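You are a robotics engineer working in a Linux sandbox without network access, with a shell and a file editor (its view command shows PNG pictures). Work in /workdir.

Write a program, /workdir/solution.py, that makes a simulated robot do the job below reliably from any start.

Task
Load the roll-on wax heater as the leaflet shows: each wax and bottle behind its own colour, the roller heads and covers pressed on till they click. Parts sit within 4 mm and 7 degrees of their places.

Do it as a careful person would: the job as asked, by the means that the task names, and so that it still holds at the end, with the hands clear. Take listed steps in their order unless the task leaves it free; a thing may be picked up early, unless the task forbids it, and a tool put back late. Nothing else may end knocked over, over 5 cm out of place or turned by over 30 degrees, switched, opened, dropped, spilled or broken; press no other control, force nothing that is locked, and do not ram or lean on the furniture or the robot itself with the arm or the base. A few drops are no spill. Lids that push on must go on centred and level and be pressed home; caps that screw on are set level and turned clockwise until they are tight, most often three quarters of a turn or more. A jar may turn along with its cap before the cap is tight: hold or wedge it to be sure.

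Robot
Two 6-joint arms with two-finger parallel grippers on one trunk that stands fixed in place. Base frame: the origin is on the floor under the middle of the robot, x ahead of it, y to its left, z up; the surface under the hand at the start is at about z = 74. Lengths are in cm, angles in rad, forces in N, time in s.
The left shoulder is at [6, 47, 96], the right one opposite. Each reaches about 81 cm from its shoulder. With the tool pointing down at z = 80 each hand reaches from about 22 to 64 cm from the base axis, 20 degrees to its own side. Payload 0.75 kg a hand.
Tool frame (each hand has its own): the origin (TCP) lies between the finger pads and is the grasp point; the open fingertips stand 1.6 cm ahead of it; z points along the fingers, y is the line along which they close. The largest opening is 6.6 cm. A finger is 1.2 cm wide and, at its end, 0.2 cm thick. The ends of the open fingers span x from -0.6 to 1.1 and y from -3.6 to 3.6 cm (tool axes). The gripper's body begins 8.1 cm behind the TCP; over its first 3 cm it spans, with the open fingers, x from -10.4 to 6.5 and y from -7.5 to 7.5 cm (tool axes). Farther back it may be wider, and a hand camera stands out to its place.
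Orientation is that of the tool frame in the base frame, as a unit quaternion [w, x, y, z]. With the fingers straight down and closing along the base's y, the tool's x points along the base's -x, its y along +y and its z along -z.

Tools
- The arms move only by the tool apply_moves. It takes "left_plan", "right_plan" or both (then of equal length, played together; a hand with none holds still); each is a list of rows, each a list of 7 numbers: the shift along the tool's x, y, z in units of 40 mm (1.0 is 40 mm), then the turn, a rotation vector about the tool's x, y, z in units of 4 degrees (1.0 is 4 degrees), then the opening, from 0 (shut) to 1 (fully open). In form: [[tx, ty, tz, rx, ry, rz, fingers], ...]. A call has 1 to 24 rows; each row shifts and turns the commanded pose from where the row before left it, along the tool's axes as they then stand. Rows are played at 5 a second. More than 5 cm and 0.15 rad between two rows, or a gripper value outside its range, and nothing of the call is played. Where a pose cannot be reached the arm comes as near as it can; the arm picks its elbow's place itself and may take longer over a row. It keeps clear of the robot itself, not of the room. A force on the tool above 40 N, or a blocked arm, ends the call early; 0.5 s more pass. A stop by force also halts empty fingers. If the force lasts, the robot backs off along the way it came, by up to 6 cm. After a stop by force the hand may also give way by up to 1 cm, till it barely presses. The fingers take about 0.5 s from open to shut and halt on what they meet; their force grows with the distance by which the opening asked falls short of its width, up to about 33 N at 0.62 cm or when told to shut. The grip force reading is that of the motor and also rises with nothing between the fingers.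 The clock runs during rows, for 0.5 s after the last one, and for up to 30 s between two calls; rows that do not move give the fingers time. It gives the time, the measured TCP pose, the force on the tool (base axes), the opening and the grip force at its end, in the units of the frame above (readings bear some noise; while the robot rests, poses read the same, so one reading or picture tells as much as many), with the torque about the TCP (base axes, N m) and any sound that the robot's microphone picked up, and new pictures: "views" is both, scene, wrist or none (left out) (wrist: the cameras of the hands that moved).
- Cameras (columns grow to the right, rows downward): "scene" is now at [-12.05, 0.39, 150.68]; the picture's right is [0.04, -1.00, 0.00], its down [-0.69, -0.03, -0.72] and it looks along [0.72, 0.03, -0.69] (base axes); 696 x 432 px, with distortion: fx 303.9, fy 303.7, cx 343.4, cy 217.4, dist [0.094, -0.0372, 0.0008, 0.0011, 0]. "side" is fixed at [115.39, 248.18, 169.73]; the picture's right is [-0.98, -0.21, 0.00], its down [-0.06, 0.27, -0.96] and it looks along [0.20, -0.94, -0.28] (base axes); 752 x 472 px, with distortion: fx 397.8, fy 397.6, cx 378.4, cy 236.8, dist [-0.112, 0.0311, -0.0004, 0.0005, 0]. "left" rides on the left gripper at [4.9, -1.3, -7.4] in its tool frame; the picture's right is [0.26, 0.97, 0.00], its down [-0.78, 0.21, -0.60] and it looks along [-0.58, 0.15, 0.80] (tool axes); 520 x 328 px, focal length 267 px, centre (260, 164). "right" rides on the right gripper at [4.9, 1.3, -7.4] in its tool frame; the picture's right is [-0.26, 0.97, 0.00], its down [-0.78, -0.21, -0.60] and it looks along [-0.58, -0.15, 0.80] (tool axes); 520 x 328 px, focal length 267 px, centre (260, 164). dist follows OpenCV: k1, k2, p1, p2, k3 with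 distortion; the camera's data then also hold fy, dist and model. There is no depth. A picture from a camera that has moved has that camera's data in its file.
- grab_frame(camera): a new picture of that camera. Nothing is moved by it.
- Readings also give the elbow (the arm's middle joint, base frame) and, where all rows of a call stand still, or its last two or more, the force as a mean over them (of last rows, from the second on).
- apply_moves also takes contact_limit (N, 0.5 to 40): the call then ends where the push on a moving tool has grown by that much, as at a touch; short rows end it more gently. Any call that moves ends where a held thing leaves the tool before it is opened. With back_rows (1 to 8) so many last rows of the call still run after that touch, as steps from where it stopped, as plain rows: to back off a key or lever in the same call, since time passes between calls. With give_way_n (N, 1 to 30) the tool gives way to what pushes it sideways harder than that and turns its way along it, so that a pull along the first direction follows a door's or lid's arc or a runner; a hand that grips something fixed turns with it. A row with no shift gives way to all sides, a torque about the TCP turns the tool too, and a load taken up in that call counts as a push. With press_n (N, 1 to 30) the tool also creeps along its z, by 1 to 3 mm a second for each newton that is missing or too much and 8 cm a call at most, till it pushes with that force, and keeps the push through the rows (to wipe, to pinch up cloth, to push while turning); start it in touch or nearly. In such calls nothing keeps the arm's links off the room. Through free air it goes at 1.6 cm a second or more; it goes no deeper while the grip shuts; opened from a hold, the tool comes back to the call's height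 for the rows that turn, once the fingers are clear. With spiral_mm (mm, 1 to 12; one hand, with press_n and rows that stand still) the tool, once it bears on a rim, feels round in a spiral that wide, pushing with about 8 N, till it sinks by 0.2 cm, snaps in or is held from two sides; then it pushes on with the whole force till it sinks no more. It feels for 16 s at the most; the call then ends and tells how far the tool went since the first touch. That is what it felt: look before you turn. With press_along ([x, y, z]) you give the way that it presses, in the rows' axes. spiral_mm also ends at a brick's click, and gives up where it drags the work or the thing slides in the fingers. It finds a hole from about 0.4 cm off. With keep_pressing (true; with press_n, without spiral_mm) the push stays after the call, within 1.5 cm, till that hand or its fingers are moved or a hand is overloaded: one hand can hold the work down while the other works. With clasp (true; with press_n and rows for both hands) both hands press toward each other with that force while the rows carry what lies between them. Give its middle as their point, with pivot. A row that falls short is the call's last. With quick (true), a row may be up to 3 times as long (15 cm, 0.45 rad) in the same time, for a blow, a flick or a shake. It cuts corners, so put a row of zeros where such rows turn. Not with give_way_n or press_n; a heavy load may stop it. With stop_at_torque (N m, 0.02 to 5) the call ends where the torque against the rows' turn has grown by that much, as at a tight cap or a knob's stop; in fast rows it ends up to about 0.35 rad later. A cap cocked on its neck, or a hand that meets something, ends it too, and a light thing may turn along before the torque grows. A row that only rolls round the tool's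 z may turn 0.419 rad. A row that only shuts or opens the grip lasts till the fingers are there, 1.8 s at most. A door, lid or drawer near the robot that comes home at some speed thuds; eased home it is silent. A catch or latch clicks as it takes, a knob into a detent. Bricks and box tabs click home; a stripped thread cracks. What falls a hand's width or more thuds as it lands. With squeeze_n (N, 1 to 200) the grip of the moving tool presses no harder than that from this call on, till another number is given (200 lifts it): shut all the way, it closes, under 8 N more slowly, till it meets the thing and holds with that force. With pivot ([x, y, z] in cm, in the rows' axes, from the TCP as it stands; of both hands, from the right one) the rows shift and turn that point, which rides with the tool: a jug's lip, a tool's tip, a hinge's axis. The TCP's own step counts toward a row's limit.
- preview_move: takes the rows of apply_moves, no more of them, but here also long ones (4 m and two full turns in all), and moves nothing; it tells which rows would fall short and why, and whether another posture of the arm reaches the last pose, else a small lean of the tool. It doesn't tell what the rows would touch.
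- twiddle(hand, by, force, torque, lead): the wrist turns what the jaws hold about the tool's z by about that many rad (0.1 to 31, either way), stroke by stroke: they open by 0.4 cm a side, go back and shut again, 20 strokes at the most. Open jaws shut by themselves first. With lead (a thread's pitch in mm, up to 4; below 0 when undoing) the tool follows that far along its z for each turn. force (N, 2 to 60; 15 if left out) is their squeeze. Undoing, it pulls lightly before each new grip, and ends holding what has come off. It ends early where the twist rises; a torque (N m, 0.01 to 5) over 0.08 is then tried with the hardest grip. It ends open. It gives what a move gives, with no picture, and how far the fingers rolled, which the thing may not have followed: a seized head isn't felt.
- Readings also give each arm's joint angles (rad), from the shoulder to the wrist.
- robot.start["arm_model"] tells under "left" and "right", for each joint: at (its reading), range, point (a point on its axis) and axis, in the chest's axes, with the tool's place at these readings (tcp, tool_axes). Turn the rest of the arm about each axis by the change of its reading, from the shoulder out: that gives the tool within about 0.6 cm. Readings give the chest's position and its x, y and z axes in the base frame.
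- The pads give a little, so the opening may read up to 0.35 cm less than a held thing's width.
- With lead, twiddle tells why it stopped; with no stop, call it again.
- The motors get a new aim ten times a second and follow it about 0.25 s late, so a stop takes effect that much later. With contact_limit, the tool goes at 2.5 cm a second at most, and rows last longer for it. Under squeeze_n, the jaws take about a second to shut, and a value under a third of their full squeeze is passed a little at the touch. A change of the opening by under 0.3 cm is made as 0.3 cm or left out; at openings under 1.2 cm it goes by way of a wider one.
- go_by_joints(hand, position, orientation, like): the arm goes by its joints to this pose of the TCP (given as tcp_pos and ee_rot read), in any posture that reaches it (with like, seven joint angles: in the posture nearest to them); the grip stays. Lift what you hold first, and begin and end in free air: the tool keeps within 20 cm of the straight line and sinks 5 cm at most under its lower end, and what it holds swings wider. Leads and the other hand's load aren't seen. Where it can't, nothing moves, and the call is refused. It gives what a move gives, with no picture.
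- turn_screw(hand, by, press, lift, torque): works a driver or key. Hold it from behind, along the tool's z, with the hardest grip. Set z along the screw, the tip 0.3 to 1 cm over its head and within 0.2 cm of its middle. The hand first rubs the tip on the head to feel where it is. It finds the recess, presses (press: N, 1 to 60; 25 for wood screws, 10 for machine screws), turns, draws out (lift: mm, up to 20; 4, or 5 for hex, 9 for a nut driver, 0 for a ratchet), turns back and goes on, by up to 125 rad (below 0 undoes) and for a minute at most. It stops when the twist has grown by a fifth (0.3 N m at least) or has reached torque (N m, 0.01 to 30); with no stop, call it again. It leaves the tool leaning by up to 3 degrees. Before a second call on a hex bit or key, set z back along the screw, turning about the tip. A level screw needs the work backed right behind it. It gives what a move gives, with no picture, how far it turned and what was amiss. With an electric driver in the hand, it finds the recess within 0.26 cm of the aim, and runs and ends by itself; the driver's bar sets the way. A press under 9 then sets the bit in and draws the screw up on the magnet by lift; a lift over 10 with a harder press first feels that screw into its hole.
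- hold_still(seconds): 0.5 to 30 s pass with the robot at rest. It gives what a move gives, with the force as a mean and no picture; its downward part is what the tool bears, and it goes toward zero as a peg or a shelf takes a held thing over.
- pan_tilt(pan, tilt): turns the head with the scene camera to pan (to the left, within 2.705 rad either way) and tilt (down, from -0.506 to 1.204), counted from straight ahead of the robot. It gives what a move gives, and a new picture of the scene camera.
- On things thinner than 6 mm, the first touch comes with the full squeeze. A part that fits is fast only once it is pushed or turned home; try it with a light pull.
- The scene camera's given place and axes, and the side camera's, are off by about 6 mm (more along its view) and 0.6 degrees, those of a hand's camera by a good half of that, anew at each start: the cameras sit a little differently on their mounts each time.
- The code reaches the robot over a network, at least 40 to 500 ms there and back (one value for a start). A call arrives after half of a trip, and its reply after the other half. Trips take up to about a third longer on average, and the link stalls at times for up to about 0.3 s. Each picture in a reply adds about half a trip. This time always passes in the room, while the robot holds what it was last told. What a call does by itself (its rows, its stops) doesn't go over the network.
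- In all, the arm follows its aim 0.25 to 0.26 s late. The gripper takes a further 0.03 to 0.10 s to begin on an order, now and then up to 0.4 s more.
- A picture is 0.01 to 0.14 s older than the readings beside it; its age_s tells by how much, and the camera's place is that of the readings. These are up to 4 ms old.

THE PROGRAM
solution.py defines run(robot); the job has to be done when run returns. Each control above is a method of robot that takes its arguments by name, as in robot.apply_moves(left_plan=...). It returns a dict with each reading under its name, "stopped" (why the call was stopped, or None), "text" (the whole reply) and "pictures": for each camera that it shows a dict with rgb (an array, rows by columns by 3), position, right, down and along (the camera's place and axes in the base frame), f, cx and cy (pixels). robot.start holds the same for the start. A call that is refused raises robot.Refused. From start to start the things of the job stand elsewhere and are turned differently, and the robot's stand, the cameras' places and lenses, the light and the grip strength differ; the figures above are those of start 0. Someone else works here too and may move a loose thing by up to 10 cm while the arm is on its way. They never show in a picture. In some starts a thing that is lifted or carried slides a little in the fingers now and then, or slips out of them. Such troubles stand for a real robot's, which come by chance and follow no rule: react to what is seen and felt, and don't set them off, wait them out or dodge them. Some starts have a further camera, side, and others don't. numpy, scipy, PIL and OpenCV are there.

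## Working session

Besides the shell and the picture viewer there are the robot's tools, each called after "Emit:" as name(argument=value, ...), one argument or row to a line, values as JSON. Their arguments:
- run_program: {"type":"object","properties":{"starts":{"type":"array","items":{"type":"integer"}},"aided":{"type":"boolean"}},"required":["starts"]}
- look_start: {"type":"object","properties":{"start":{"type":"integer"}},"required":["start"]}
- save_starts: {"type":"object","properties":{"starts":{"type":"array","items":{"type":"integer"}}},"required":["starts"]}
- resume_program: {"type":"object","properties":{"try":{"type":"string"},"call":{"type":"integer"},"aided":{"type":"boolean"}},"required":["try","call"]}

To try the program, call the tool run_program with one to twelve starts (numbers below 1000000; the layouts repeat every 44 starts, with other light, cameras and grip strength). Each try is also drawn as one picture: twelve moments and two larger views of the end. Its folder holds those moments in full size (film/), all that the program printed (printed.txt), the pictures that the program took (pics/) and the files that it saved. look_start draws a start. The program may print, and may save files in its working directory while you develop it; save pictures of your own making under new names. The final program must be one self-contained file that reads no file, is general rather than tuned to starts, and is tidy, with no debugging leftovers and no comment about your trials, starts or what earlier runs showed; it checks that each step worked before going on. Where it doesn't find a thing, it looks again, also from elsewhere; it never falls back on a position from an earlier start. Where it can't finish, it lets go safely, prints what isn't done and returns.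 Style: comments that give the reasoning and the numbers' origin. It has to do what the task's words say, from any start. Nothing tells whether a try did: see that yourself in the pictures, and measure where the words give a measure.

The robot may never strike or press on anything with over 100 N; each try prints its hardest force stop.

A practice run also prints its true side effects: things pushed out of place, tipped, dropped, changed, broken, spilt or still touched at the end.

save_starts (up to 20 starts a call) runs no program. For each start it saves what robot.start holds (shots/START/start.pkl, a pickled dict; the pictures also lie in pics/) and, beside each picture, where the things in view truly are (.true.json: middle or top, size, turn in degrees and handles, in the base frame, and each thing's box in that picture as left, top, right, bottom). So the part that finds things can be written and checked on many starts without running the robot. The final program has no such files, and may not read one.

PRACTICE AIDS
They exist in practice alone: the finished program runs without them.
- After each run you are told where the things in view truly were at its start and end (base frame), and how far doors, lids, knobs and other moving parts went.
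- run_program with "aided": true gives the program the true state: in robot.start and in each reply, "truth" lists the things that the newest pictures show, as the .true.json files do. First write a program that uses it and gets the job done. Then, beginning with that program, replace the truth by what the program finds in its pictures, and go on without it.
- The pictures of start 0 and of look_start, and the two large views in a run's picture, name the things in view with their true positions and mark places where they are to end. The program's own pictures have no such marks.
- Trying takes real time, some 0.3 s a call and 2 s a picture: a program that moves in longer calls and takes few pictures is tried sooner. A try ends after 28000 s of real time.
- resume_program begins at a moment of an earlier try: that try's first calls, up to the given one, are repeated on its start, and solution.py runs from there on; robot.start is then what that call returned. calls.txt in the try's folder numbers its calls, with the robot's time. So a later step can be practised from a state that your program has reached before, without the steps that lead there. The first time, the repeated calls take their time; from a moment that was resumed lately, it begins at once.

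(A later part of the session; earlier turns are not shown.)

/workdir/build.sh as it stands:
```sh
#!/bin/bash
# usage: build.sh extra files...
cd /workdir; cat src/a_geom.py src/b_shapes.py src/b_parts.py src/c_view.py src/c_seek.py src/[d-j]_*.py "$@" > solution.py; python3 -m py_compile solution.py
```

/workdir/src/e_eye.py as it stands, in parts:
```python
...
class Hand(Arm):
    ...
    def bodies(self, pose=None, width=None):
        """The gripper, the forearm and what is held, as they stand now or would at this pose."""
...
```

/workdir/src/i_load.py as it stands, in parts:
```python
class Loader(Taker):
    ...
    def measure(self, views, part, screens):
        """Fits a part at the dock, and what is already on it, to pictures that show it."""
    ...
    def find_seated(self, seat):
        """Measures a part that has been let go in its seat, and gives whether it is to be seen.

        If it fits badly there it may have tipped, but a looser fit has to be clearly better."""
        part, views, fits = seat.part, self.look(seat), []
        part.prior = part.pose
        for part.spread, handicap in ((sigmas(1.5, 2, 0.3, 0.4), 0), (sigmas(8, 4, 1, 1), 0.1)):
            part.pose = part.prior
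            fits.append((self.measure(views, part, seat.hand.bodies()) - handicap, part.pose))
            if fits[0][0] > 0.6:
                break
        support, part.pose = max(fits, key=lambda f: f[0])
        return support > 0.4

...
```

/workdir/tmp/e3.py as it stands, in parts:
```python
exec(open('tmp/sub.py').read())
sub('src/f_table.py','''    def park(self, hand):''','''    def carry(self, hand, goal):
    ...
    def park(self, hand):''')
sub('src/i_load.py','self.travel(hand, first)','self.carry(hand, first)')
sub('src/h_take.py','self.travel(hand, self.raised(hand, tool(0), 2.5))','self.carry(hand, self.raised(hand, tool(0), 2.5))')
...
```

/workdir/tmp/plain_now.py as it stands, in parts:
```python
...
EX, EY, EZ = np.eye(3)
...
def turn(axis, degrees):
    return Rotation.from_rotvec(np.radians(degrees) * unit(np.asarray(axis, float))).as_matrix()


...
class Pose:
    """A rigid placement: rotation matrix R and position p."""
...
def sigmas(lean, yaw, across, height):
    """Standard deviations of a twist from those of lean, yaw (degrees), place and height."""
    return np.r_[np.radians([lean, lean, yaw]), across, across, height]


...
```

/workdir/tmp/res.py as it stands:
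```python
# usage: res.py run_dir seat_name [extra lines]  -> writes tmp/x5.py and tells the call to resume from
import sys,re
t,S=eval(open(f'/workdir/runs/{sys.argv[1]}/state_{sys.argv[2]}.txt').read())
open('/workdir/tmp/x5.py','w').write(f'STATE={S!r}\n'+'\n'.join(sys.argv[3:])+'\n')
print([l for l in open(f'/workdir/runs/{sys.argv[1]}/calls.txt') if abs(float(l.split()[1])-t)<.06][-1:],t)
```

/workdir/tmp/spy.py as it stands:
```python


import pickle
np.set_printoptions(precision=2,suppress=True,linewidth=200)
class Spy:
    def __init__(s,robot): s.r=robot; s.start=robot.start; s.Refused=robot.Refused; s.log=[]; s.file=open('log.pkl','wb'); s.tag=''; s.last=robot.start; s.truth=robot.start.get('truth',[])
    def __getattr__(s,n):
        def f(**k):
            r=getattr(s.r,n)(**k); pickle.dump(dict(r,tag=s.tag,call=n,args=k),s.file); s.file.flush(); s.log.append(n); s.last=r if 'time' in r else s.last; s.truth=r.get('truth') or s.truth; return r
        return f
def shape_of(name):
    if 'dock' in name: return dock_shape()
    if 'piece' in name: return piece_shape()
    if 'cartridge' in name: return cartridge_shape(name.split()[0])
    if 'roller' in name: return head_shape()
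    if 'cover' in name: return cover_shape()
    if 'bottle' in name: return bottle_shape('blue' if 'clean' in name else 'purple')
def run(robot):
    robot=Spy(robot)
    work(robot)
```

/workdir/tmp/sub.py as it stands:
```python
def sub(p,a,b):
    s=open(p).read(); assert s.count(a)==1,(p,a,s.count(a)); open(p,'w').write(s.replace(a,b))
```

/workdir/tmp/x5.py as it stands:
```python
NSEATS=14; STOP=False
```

```bash
cd /workdir && for s in 20 26; do awk '/SEAT aloe cartridge/{f=1} f{print; n++} n>24{exit}' runs/029_start$s/debug.txt | cut -c1-190; done; awk '/SEAT aloe cover/{f=1} f{print; n++} n>22{exit}' runs/029_start32/debug.txt | cut -c1-190
```

```text
#111 SEAT aloe cartridge t 338.1 cpu 68
  #111 seize plan right [48.66 -43.27 79.69] lean 0 tool tilt 0 w 2.4/4.2 true [48.5, -42.7, 79.7] tilt 0 yaw -101.0
  #113 confirm True r[0.04 0.19 0.06] p[-0.15 0.49 0.05] err [0.03 -0.02 -0.02] [0.15 -4.52 1.93]
  #114 confirm True r[0.01 0.00 -0.01] p[0.01 0.14 0.04] err [0.01 0.04 -0.05] [-0.21 -4.32 1.97]
  #117 TROUBLE the right arm: stopped in row 5 (right hand): the held thing left the tool 
!!! aloe cartridge: the right arm: stopped in row 5 (right hand): the held thing left the tool
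  #122-124 inspect [47.74 -42.63 79.56] lean 1 sc 0.81 -> [47.69 -42.66 79.74] lean 0 sup 0.75 true [47.6, -42.7, 79.7] tilt 0 yaw -102.0
  #124 seize plan right [47.69 -42.66 79.74] lean 0 tool tilt 0 w 2.4/4.2 true [47.6, -42.7, 79.7] tilt 0 yaw -102.0
  #125 confirm True r[0.01 -0.06 -0.08] p[-0.02 -0.21 0.01] err [-0.01 0.03 -0.05] [-0.33 4.21 1.82]
  #126 confirm True r[0.02 -0.05 0.31] p[0.06 0.05 -0.01] err [0.00 -0.00 -0.09] [0.10 4.02 1.81]
      #129 r miss r[-0.61 0.54 -0.02] p[-0.15 -0.21 -0.40] F [-0.10 -0.40 -3.30] w 2.34 
      #132 r miss r[-0.60 -0.25 0.04] p[-0.17 -0.21 -0.17] F [-2.20 -3.30 -1.20] w 2.34 
      #133 r miss r[-1.04 -0.53 -0.06] p[0.06 -0.26 -0.38] F [-2.40 -3.90 -1.40] w 2.34 
   #136 v2 mid [8.51 0.68 16.58] foot [8.49 0.97 11.28] yaw -2.2 lean 3.2 sup 0.80/185 true mid [8.38 0.69 16.70] yaw -3 tilt 3 | chg r[1.18 -2.64 -1.94] p[0.00 0.01 -0.69]
      #137 r miss r[-1.03 -0.32 0.22] p[-0.02 -0.28 -0.32] F [0.90 -0.30 1.00] w 2.34 
      #138 r miss r[-0.36 -0.16 -0.42] p[0.00 -0.10 -0.11] F [0.40 1.40 0.70] w 2.34 
      #139 r miss r[-0.12 0.08 -0.33] p[0.05 0.12 -0.06] F [0.40 0.10 0.00] w 2.34 
      #140 r miss r[0.19 -0.08 0.08] p[0.09 0.06 -0.13] F [-0.20 -1.50 -0.40] w 2.34 
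      #141 r miss r[0.19 -0.24 0.09] p[0.14 0.04 0.10] F [0.20 1.20 -1.20] w 2.34 
   #142 v1 mid [7.96 0.98 15.72] foot [7.96 0.99 10.42] yaw 0.2 lean 0.2 sup 0.80/93 true mid [7.87 1.08 15.80] yaw -1 tilt 1 | chg r[-0.23 0.09 0.02] p[0.02 0.00 -0.04]
      #143 r miss r[-0.09 0.06 -0.35] p[0.07 -0.06 0.18] F [-0.30 0.20 7.00] w 2.34 
      #144 r miss r[1.12 -0.51 -0.15] p[-0.01 0.21 0.95] F [0.20 0.80 15.20] w 2.34 
      #145 r miss r[0.96 -0.35 -0.16] p[-0.03 0.19 0.32] F [1.00 1.70 15.70] w 2.34 
      #146 r miss r[0.64 -0.02 -0.25] p[-0.08 0.19 0.25] F [1.50 1.80 16.00] w 2.34 
      #147 r miss r[0.48 0.14 -0.18] p[-0.08 0.23 0.25] F [1.40 2.10 16.40] w 2.34 
#111 SEAT aloe cartridge t 336.2 cpu 72
  #111 seize plan right [51.28 -24.10 79.71] lean 0 tool tilt 0 w 2.4/4.2 true [51.2, -23.9, 79.7] tilt 0 yaw -93.0
  #113 confirm True r[-0.03 0.06 0.31] p[-0.14 0.10 0.05] err [-0.05 0.02 -0.12] [0.87 0.56 -0.56]
  #114 confirm True r[-0.01 -0.00 0.21] p[0.04 0.06 0.00] err [0.00 0.06 -0.06] [0.74 0.59 -0.68]
  #117 TROUBLE the right arm: stopped in row 5 (right hand): the held thing left the tool 
!!! aloe cartridge: the right arm: stopped in row 5 (right hand): the held thing left the tool
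  #122-124 inspect [50.62 -24.09 79.51] lean 0 sc 0.80 -> [50.38 -24.11 79.88] lean 0 sup 0.78 true [50.5, -24.1, 79.7] tilt 0 yaw -95.0
  #124 seize plan right [50.38 -24.11 79.88] lean 0 tool tilt 0 w 2.4/4.2 true [50.5, -24.1, 79.7] tilt 0 yaw -95.0
  #125 confirm True r[0.03 0.02 0.22] p[0.13 -0.14 -0.05] err [-0.01 -0.01 -0.03] [-0.82 -0.30 -0.45]
  #126 confirm True r[0.03 -0.03 0.19] p[-0.02 -0.01 -0.01] err [0.00 -0.00 -0.05] [-0.72 -0.40 -0.45]
      #129 r miss r[-0.55 0.59 -0.08] p[0.04 -0.06 -0.90] F [-0.20 0.10 -4.50] w 2.34 
      #132 r miss r[-0.47 -0.07 -0.01] p[0.13 0.01 -0.20] F [4.20 3.10 -1.00] w 2.34 
      #133 r miss r[-0.47 -0.31 0.01] p[-0.04 -0.04 -0.08] F [-2.50 -3.90 -2.40] w 2.34 
   #136 v2 mid [8.50 0.79 17.20] foot [8.54 0.86 11.90] yaw 0.0 lean 0.9 sup 0.83/185 true mid [8.32 0.95 17.30] yaw 0 tilt 1 | chg r[0.05 -0.44 -0.21] p[0.07 -0.34 -0.37]
      #137 r miss r[-0.38 -0.44 -0.30] p[0.08 0.00 -0.11] F [0.00 0.30 0.00] w 2.34 
      #138 r miss r[-0.38 -0.12 0.51] p[-0.10 0.01 -0.15] F [-1.50 -1.00 -0.30] w 2.34 
      #139 r miss r[0.02 0.13 0.18] p[-0.15 0.06 0.16] F [0.60 0.80 0.10] w 2.34 
      #140 r miss r[0.19 0.13 0.18] p[-0.16 0.00 -0.09] F [1.30 0.40 1.10] w 2.34 
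      #141 r miss r[-0.06 -0.11 0.18] p[0.06 0.09 0.03] F [-0.10 0.50 1.50] w 2.34 
   #142 v1 mid [8.04 0.86 15.67] foot [8.06 0.86 10.37] yaw 0.5 lean 0.2 sup 0.83/92 true mid [7.92 0.86 15.70] yaw 0 tilt 0 | chg r[-0.13 0.27 0.17] p[0.01 -0.06 -0.02]
      #143 r miss r[-0.11 -0.04 -0.28] p[0.11 -0.05 0.17] F [-0.60 -1.50 7.90] w 2.34 
      #144 r miss r[0.54 -0.36 -0.29] p[0.07 -0.03 0.51] F [0.40 1.70 10.80] w 2.34 
      #145 r miss r[0.14 -0.12 -0.29] p[0.03 -0.05 0.34] F [0.30 1.80 11.20] w 2.34 
      #146 r miss r[0.14 -0.12 -0.29] p[0.04 -0.02 0.34] F [0.20 1.70 10.30] w 2.34 
      #147 r miss r[0.14 -0.12 -0.37] p[0.08 0.04 0.56] F [1.40 0.40 11.20] w 2.34 
#337 SEAT aloe cover t 896.2 cpu 122
  #337 seize plan left [44.66 40.45 77.29] lean 0 tool tilt 19 w 3.8/5.6 true [45.4, 43.2, 77.4] tilt 0 yaw -82.0
  #338 confirm True r[0.03 -0.07 -2.08] p[0.63 2.17 0.04] err [0.02 -0.00 0.29] [1.75 1.69 0.15]
!!! aloe cover: the part is out of reach or hemmed in
  #339 seize plan left [57.90 41.72 77.22] lean 0 tool tilt 19 w 3.8/5.6 true [58.2, 41.4, 77.4] tilt 0 yaw -91.0
  #340 confirm True r[-0.00 -0.02 0.36] p[0.54 -0.09 0.05] err [-0.02 -0.01 -0.00] [-0.94 0.95 0.27]
  #341 confirm True r[-0.05 -0.03 0.24] p[-0.14 -0.20 0.01] err [-0.01 -0.00 0.08] [-0.88 -0.52 0.32]
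      #345 l miss r[-0.09 1.06 -0.07] p[-0.09 -0.02 -0.54] F [1.50 -0.30 -2.20] w 3.69 
      #348 l miss r[0.26 0.44 -0.10] p[0.18 0.01 0.29] F [-3.40 3.10 -0.70] w 3.69 
      #349 l miss r[0.79 0.08 0.04] p[0.35 -0.17 0.05] F [-3.50 7.40 -2.10] w 3.69 
   #353 v3 mid [8.26 1.07 19.38] foot [8.41 1.01 16.46] yaw -0.5 lean 3.2 sup 0.62/134 true mid [8.32 1.05 19.40] yaw -1 tilt 2 | chg r[-3.81 1.12 -0.26] p[-0.09 -0.23 -0.66]
      #354 l miss r[1.41 0.24 0.04] p[0.59 0.00 -0.44] F [4.50 -8.20 0.10] w 3.69 
      #355 l miss r[0.09 -0.08 0.18] p[-0.03 -0.12 -0.08] F [2.70 -8.00 -0.40] w 3.69 
      #356 l miss r[0.18 0.01 0.25] p[-0.09 0.02 -0.00] F [4.00 -7.00 -0.50] w 3.69 
      #357 l miss r[-0.65 -0.09 -0.38] p[-0.24 -0.04 0.56] F [-1.20 0.70 0.80] w 3.69 
      #358 l miss r[0.10 0.02 -0.24] p[-0.16 0.07 -0.02] F [-2.20 3.90 -0.50] w 3.69 
   #362 v3 mid [7.81 0.62 18.01] foot [7.85 0.61 15.09] yaw 0.8 lean 0.8 sup 0.66/131 true mid [7.91 0.56 18.00] yaw -1 tilt 1 | chg r[-0.86 0.08 0.86] p[0.02 0.10 -0.19]
      #363 l miss r[-0.17 -0.26 0.30] p[0.13 0.08 0.33] F [0.50 0.00 1.30] w 3.69 
      #364 l miss r[-0.34 -0.13 0.03] p[0.02 0.08 0.42] F [-0.10 0.30 0.70] w 3.69 
      #365 l miss r[0.05 0.11 -0.01] p[0.02 -0.03 -0.06] F [-0.20 -0.60 1.90] w 3.69 
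   #369 v3 mid [8.06 0.69 12.77] foot [8.08 0.65 9.85] yaw -0.3 lean 0.8 sup 0.71/135 true mid [8.01 0.66 12.80] yaw -1 tilt 1 | chg r[-0.34 0.65 -0.52] p[-0.10 -0.02 -0.49]
      #370 l miss r[0.04 -0.11 0.03] p[0.08 0.09 0.01] F [0.20 -1.00 0.90] w 3.69 
   #374 v3 mid [8.00 0.98 13.28] foot [8.11 0.95 10.36] yaw -0.3 lean 2.2 sup 0.71/148 true mid [8.01 0.76 13.30] yaw -1 tilt 1 | chg r[-2.11 0.80 -0.23] p[0.08 -0.17 -0.03]
```

```bash
cd /workdir && python3 tmp/res.py 028_start30 rose_hand_piece 'FIRST=1; NSEATS=2; STOP=False' 'def PRE(W):
    seat=W.seats[1]; hand=W.hands[0]; place=W.place_of(seat)
    seat.part=Body(seat.kind.shape,place.shifted(1.1*EZ)); seat.hand=hand
    tool=place*seat.kind.grip(0,0); seat.attitude=tool.R
    W.park(hand); seat.posts=W.posts(W.other(hand),place.p+3*EZ,[])
'; ./build.sh tmp/spy.py tmp/dbg.py tmp/x5.py; sed -n '418,430p' runs/028_start30/debug.txt | cut -c1-200
```

```text
['753 2585.8 s apply_moves\n'] 2585.8
#753 SEAT rose hand piece t 2585.8 cpu 632
!!! rose hand piece: no such part is in sight and within reach
```

Emit:
resume_program(
  try="028_start30",
  call=753,
  aided=true,
)

```text
start 30: the program ran to its end; ended at 2616 s after 9 calls; force stops 0; side effects: none; picture: runs/030_start30/film.png
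truly, at the start (base frame, cm): wax heater dock middle [53.3, 0.8, 75.7], turned -140.0 degrees; wax hand piece middle [56.1, 36.7, 78.7], turned -94.0 degrees; honey wax cartridge middle [57.2, -38.7, 79.7], turned -94.0 degrees; wax hand piece middle [63.0, 36.7, 78.7], turned -91.0 degrees; rose wax cartridge middle [64.0, -39.8, 79.7], turned -98.0 degrees; wax hand piece middle [69.9, 36.7, 78.7], turned -88.0 degrees; aloe wax cartridge middle [50.4, -37.6, 79.7], turned -102.0 degrees; wax cleanser bottle middle [49.2, 37.0, 79.2], turned -100.0 degrees; wax oil bottle middle [43.5, -36.8, 79.2], turned -89.0 degrees; roller head middle [45.3, -25.9, 75.8], turned -104.0 degrees; heater cover middle [49.2, 26.0, 77.4], turned -86.0 degrees; roller head middle [52.1, -27.0, 75.8], turned -98.0 degrees; heater cover middle [56.1, 26.0, 77.4], turned -91.0 degrees; roller head middle [58.9, -28.1, 75.8], turned -92.0 degrees; heater cover middle [63.0, 26.0, 77.4], turned -96.0 degrees; wax tray middle [54.6, -32.7, 74.6], turned -99.0 degrees
truly, at the end (base frame, cm): wax heater dock middle [29.3, -0.8, 75.7], turned -93.0 degrees; wax hand piece middle [30.4, 7.2, 79.6], turned -93.0 degrees; honey wax cartridge middle [30.5, 7.2, 81.2], turned 87.0 degrees; wax hand piece middle [30.0, -0.8, 79.6], turned -93.0 degrees; rose wax cartridge middle [64.0, -39.8, 79.7], turned -98.0 degrees; wax hand piece middle [29.7, -8.9, 79.6], turned -93.0 degrees; aloe wax cartridge middle [29.7, -8.9, 81.2], turned -93.0 degrees; wax cleanser bottle middle [30.8, 13.8, 80.2], turned -14.0 degrees; wax oil bottle middle [29.3, -15.4, 80.2], turned -173.0 degrees; roller head middle [29.8, -8.8, 87.1], turned -93.0 degrees; heater cover middle [29.7, -8.9, 86.2],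 turned -94.0 degrees; roller head middle [30.5, 7.2, 87.2], turned 87.0 degrees; heater cover middle [30.4, 7.2, 86.2], turned 88.0 degrees; roller head middle [58.9, -28.1, 75.8], turned -92.0 degrees; heater cover middle [63.0, 26.0, 77.4], turned -96.0 degrees; wax tray middle [54.6, -32.7, 74.6], turned -99.0 degrees
not done: [] rss MB 123
```

```bash
cd /workdir && python3 tmp/res.py 028_start30 honey_hand_piece 'FIRST=1; NSEATS=2; STOP=False' 'def PRE(W):
    for h in W.hands: h.command=h.aim=h.read; h.error=h.recalled(h.read)
    for b in sorted((b for b in W.loose if b.shape is W.seats[0].kind.shape),key=lambda b:b.pose.p[0])[:2]: W.loose.remove(b)
    W.seats[0].part=Body(W.seats[0].kind.shape,W.place_of(W.seats[0]),sigmas(0.2,0.7,0.04,0.03)); W.seats[0].done=True
    seat=W.seats[1]; hand=W.hands[0]; place=W.place_of(seat); hand.fingers=5.6/6.6
    seat.part=Body(seat.kind.shape,place.shifted(1.1*EZ)); seat.hand=hand
    seat.attitude=hand.pose.R
    seat.posts=W.posts(W.other(hand),place.p+3*EZ,hand.bodies())
'; ./build.sh tmp/spy.py tmp/dbg.py tmp/x5.py
```

```text
['37 126.6 s apply_moves\n'] 126.6
```

Emit:
resume_program(
  try="028_start30",
  call=92,
  aided=true,
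)

```text
start 30: the program ran to its end; ended at 1847 s after 412 calls; force stops 0; side effects: none; picture: runs/031_start30/film.png
truly, at the start (base frame, cm): wax heater dock middle [53.3, 0.8, 75.7], turned -140.0 degrees; wax hand piece middle [56.1, 36.7, 78.7], turned -94.0 degrees; honey wax cartridge middle [57.2, -38.7, 79.7], turned -94.0 degrees; wax hand piece middle [63.0, 36.7, 78.7], turned -91.0 degrees; rose wax cartridge middle [64.0, -39.8, 79.7], turned -98.0 degrees; wax hand piece middle [69.9, 36.7, 78.7], turned -88.0 degrees; aloe wax cartridge middle [50.4, -37.6, 79.7], turned -102.0 degrees; wax cleanser bottle middle [49.2, 37.0, 79.2], turned -100.0 degrees; wax oil bottle middle [43.5, -36.8, 79.2], turned -89.0 degrees; roller head middle [45.3, -25.9, 75.8], turned -104.0 degrees; heater cover middle [49.2, 26.0, 77.4], turned -86.0 degrees; roller head middle [52.1, -27.0, 75.8], turned -98.0 degrees; heater cover middle [56.1, 26.0, 77.4], turned -91.0 degrees; roller head middle [58.9, -28.1, 75.8], turned -92.0 degrees; heater cover middle [63.0, 26.0, 77.4], turned -96.0 degrees; wax tray middle [54.6, -32.7, 74.6], turned -99.0 degrees
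truly, at the end (base frame, cm): wax heater dock middle [29.2, -0.8, 75.7], turned -93.0 degrees; wax hand piece middle [30.4, 7.2, 79.6], turned -93.0 degrees; honey wax cartridge middle [57.2, -38.7, 79.7], turned -94.0 degrees; wax hand piece middle [30.1, -1.7, 80.4], turned -93.0 degrees; rose wax cartridge middle [64.0, -39.8, 79.7], turned -98.0 degrees; wax hand piece middle [43.2, 13.5, 78.2], turned -2.0 degrees; aloe wax cartridge middle [50.4, -37.6, 79.7], turned -102.0 degrees; wax cleanser bottle middle [49.2, 37.0, 79.2], turned -100.0 degrees; wax oil bottle middle [43.5, -36.8, 79.2], turned -89.0 degrees; roller head middle [45.3, -25.9, 75.8], turned -104.0 degrees; heater cover middle [49.2, 26.0, 77.4], turned -86.0 degrees; roller head middle [52.1, -27.0, 75.8], turned -98.0 degrees; heater cover middle [56.1, 26.0, 77.4], turned -91.0 degrees; roller head middle [58.9, -28.1, 75.8], turned -92.0 degrees; heater cover middle [63.0, 26.0, 77.4], turned -96.0 degrees; wax tray middle [54.6, -32.7, 74.6], turned -99.0 degrees
rose hand piece: the hand piece does not sit as it should
rose hand piece: the left arm: stopped in row 2 (left hand): the force on the tool changed by as much as was asked
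rose hand piece: the left arm: stopped in row 2 (left hand): the force on the tool changed by as much as was asked
rose hand piece: the left arm: stopped in row 2 (left hand): the force on the tool changed by as much as was asked
rose hand piece: the left arm: stopped in row 2 (left hand): the force on the tool changed by as much as was asked
rose hand piece: the left arm: stopped in row 2 (left hand): the force on the tool changed by as much as was asked
rose hand piece: the left arm: stopped in row 2 (left hand): the force on the tool changed by as much as was asked
rose hand piece: the left arm: stopped in row 1 (left hand): the force on the tool changed by as much as was asked
rose hand piece: the left arm: stopped in row 2 (left hand): the force on the tool changed by as much as was asked
rose hand piece: the left arm: stopped in row 2 (left hand): the force on the tool changed by as much as was asked
rose hand piece: the left arm: stopped in row 2 (left hand): the force on the tool changed by as much as was asked
rose hand piece: the left arm: stopped in row 2 (left hand): the force on the tool changed by as much as was asked
rose hand piece: the left arm: stopped in row 2 (left hand): the force on the tool changed by as much as was asked
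rose hand piece: the left arm: stopped in row 2 (left hand): the force on the tool changed by as much as was asked
not done: ['rose hand piece'] rss MB 644
```

```bash
cd /workdir && head -50 runs/031_start30/debug.txt | cut -c1-220
```

```text
#0 SEAT rose hand piece t 269.4 cpu 1
   #4 v2 mid [-0.92 1.12 6.77] foot [-0.76 1.23 2.52] yaw -3.2 lean 2.7 sup 0.37/180 true mid [0.86 0.85 6.40] yaw 0 tilt 17 | chg r[-2.27 -1.46 -3.20] p[0.50 0.73 0.07]
   #4 v2 mid [0.31 2.18 6.19] foot [0.44 2.18 1.95] yaw 0.8 lean 1.7 sup 0.41/185 true mid [0.86 0.85 6.40] yaw 0 tilt 17 | chg r[-1.67 0.12 0.80] p[1.40 -0.50 -0.50]
!!! rose hand piece: the hand piece does not sit as it should
  #117 seize plan left [70.38 36.91 78.63] lean 0 tool tilt 17 w 3.8/5.6 true [69.9, 36.7, 78.7] tilt 0 yaw -88.0
  #118 confirm True r[0.00 0.01 2.04] p[-0.53 0.25 0.00] err [-0.00 -0.00 -0.00] [1.93 -3.34 0.59]
  #119 confirm True r[0.00 -0.00 0.40] p[0.03 0.15 -0.01] err [-0.00 0.00 0.07] [2.16 -3.28 0.61]
  #120 confirm True r[-0.00 -0.00 -0.02] p[0.02 0.01 -0.01] err [-0.00 -0.00 0.06] [2.15 -3.39 0.65]
      #124 l miss r[-0.26 1.14 0.26] p[-0.25 -0.07 -0.86] F [0.70 -0.30 -3.50] w 3.73 
      #128 l miss r[-0.27 0.17 -0.30] p[-0.22 0.04 -0.05] F [-2.20 2.30 -0.20] w 3.73 
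      #129 l miss r[-0.47 -0.22 -0.30] p[-0.16 -0.04 0.01] F [0.30 -0.90 1.00] w 3.73 
   #132 v2 mid [0.08 0.68 16.70] foot [0.17 0.67 12.45] yaw 1.6 lean 1.3 sup 0.79/137 true mid [0.06 0.70 16.60] yaw 1 tilt 1 | chg r[-0.77 0.44 1.90] p[0.04 -0.07 0.60]
      #133 l miss r[0.00 -0.14 0.02] p[-0.00 0.08 -0.24] F [-2.00 3.20 -1.60] w 3.73 
      #134 l miss r[-0.33 -0.13 -0.13] p[0.02 -0.10 0.16] F [0.10 -0.30 -0.10] w 3.73 
  #135 TROUBLE the left arm: stopped in row 2 (left hand): the force on the tool changed by as much as was asked 
!!! rose hand piece: the left arm: stopped in row 2 (left hand): the force on the tool changed by as much as was asked
      #136 l miss r[0.41 0.24 -0.10] p[-0.06 0.02 -0.46] F [0.60 -1.10 -3.00] w 3.73 
      #137 l miss r[-1.65 0.13 -0.20] p[-0.36 0.05 -0.87] F [-1.00 -1.30 -3.20] w 3.73 
#139 dock [28.54 -1.36 74.00] -93.0 [([29.2, -0.8, 75.7], -93.0)]
      #142 l miss r[-0.20 -0.21 0.00] p[-0.07 0.07 -0.05] F [-1.90 2.90 -2.50] w 3.73 
      #143 l miss r[-0.18 -0.30 -0.15] p[-0.19 -0.06 -0.02] F [-2.30 5.70 -2.40] w 3.73 
   #146 v2 mid [0.48 0.61 16.16] foot [0.42 0.61 11.91] yaw -0.6 lean 0.7 sup 0.81/135 true mid [0.46 0.73 16.20] yaw -1 tilt 1 | chg r[0.87 0.21 -0.49] p[-0.01 -0.33 0.08]
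      #147 l miss r[-0.59 -0.22 0.05] p[0.00 0.03 -0.15] F [-1.30 0.90 -0.80] w 3.73 
      #148 l miss r[-0.09 -0.07 0.20] p[0.05 0.03 -0.02] F [-0.80 0.10 0.30] w 3.73 
  #149 TROUBLE the left arm: stopped in row 2 (left hand): the force on the tool changed by as much as was asked 
!!! rose hand piece: the left arm: stopped in row 2 (left hand): the force on the tool changed by as much as was asked
      #150 l miss r[0.73 0.23 -0.19] p[0.05 0.19 -0.23] F [1.60 -3.80 -2.30] w 3.73 
      #151 l miss r[-1.77 0.13 -0.20] p[-0.37 -0.18 -0.99] F [-2.10 -1.10 -2.30] w 3.73 
#154 dock [28.54 -1.36 74.00] -93.0 [([29.2, -0.8, 75.7], -93.0)]
      #157 l miss r[-0.68 0.29 0.35] p[-0.29 0.32 -0.17] F [-1.40 2.20 -1.90] w 3.73 
      #158 l miss r[-0.65 0.09 0.21] p[-0.18 -0.13 -0.08] F [-2.50 3.90 -0.80] w 3.73 
      #159 l miss r[-0.66 -0.37 -0.02] p[-0.07 -0.16 0.04] F [1.30 0.10 -0.20] w 3.73 
  #160 TROUBLE the left arm: stopped in row 6 (left hand): the force on the tool changed by as much as was asked 
      #161 l miss r[0.00 0.00 0.00] p[-0.01 0.01 -0.04] F [1.60 -2.80 -0.30] w 6.6 
  #162 set down [42.00 13.16 78.25] lean 0
  #163-165 inspect [40.95 12.73 78.36] lean 180 sc 0.64 -> [41.14 12.59 78.42] lean 1 sup 0.76 true [41.2, 12.6, 78.2] tilt 0 yaw 177.0
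  #165 seize plan left [41.14 12.59 78.42] lean 1 tool tilt 1 w 3.8/5.6 true [41.2, 12.6, 78.2] tilt 0 yaw 177.0
  #166 confirm True r[0.00 0.00 1.53] p[0.10 0.23 0.03] err [0.00 -0.00 -0.16] [-1.20 -4.02 1.00]
  #167 confirm True r[0.00 -0.00 0.09] p[-0.06 0.04 0.02] err [0.00 0.00 -0.14] [-1.16 -4.08 1.01]
      #170 l miss r[0.25 0.70 0.55] p[-0.13 0.10 -0.45] F [0.50 -0.50 -3.60] w 3.73 
      #171 l miss r[0.05 -0.12 0.10] p[-0.06 0.13 -0.16] F [-3.10 3.20 -1.90] w 3.73 
      #172 l miss r[-0.62 -0.87 0.18] p[-0.10 0.13 -0.09] F [-0.30 -0.40 1.10] w 3.73 
   #177 v2 mid [0.37 0.74 15.73] foot [0.43 0.83 11.49] yaw 1.9 lean 1.4 sup 0.80/146 true mid [0.36 0.82 15.70] yaw 1 tilt 1 | chg r[-0.22 -0.29 1.73] p[0.05 -0.49 -0.28]
      #178 l miss r[-0.64 -0.61 0.12] p[0.01 0.17 -0.20] F [-1.80 2.60 -0.30] w 3.72 
      #179 l miss r[-0.29 -0.13 0.43] p[-0.01 -0.03 0.17] F [-0.40 0.60 0.10] w 3.72 
  #180 TROUBLE the left arm: stopped in row 2 (left hand): the force on the tool changed by as much as was asked 
!!! rose hand piece: the left arm: stopped in row 2 (left hand): the force on the tool changed by as much as was asked
      #181 l miss r[0.16 0.16 -0.01] p[-0.04 -0.06 -0.26] F [3.50 -5.10 -0.70] w 3.72 
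      #182 l miss r[-2.45 -0.44 0.16] p[-0.55 -0.05 -1.23] F [-1.50 -1.10 -2.50] w 3.72 
#184 dock [28.54 -1.36 74.00] -93.0 [([29.2, -0.8, 75.7], -93.0)]
```

```bash
cd /workdir && cat > tmp/e4.py <<'E'
exec(open('tmp/sub.py').read())
sub('src/i_load.py','''        part.prior = part.pose
        for part.spread, handicap in ((sigmas(1.5, 2, 0.3, 0.4), 0), (sigmas(8, 4, 1, 1), 0.1)):
            part.pose = part.prior
            fits.append((self.measure(views, part, seat.hand.bodies()) - handicap, part.pose))
            if fits[0][0] > 0.6:
                break
''','''        tipped = [part.pose * Pose(R=turn(axis, angle)) for axis in (EX, EY) for angle in (-15, 15)]
        for guess in (part.pose, part.pose, *tipped):
            part.pose = part.prior = guess
            part.spread = sigmas(8, 4, 1, 1) if fits else sigmas(1.5, 2, 0.3, 0.4)
            fits.append((self.measure(views, part, seat.hand.bodies()) - 0.1 * bool(fits), part.pose))
            if fits[-1][0] > 0.58:
                break
''')
E
python3 tmp/e4.py; sed -i 's/STOP=False/STOP=True/' tmp/x5.py; ./build.sh tmp/spy.py tmp/dbg.py tmp/x5.py
```

```text
(no output)
```

Emit:
resume_program(
  try="028_start30",
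  call=92,
  aided=true,
)

```text
start 30: the program ran to its end; ended at 420 s after 52 calls; force stops 0; side effects: none; picture: runs/032_start30/film.png
truly, at the start (base frame, cm): wax heater dock middle [53.3, 0.8, 75.7], turned -140.0 degrees; wax hand piece middle [56.1, 36.7, 78.7], turned -94.0 degrees; honey wax cartridge middle [57.2, -38.7, 79.7], turned -94.0 degrees; wax hand piece middle [63.0, 36.7, 78.7], turned -91.0 degrees; rose wax cartridge middle [64.0, -39.8, 79.7], turned -98.0 degrees; wax hand piece middle [69.9, 36.7, 78.7], turned -88.0 degrees; aloe wax cartridge middle [50.4, -37.6, 79.7], turned -102.0 degrees; wax cleanser bottle middle [49.2, 37.0, 79.2], turned -100.0 degrees; wax oil bottle middle [43.5, -36.8, 79.2], turned -89.0 degrees; roller head middle [45.3, -25.9, 75.8], turned -104.0 degrees; heater cover middle [49.2, 26.0, 77.4], turned -86.0 degrees; roller head middle [52.1, -27.0, 75.8], turned -98.0 degrees; heater cover middle [56.1, 26.0, 77.4], turned -91.0 degrees; roller head middle [58.9, -28.1, 75.8], turned -92.0 degrees; heater cover middle [63.0, 26.0, 77.4], turned -96.0 degrees; wax tray middle [54.6, -32.7, 74.6], turned -99.0 degrees
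truly, at the end (base frame, cm): wax heater dock middle [29.2, -0.8, 75.7], turned -93.0 degrees; wax hand piece middle [30.4, 7.2, 79.6], turned -93.0 degrees; honey wax cartridge middle [57.2, -38.7, 79.7], turned -94.0 degrees; wax hand piece middle [30.1, -0.8, 79.6], turned -94.0 degrees; rose wax cartridge middle [64.0, -39.8, 79.7], turned -98.0 degrees; wax hand piece middle [69.9, 36.7, 78.7], turned -88.0 degrees; aloe wax cartridge middle [50.4, -37.6, 79.7], turned -102.0 degrees; wax cleanser bottle middle [49.2, 37.0, 79.2], turned -100.0 degrees; wax oil bottle middle [43.5, -36.8, 79.2], turned -89.0 degrees; roller head middle [45.3, -25.9, 75.8], turned -104.0 degrees; heater cover middle [49.2, 26.0, 77.4], turned -86.0 degrees; roller head middle [52.1, -27.0, 75.8], turned -98.0 degrees; heater cover middle [56.1, 26.0, 77.4], turned -91.0 degrees; roller head middle [58.9, -28.1, 75.8], turned -92.0 degrees; heater cover middle [63.0, 26.0, 77.4], turned -96.0 degrees; wax tray middle [54.6, -32.7, 74.6], turned -99.0 degrees
rose hand piece: the hand piece does not sit as it should
not done: [] rss MB 249
```

```bash
cd /workdir && echo 'NSEATS=14; STOP=False' > tmp/x5.py; ./build.sh; cp solution.py tmp/solution_033.py; ./build.sh tmp/spy.py tmp/dbg.py tmp/x5.py
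```

```text
(no output)
```

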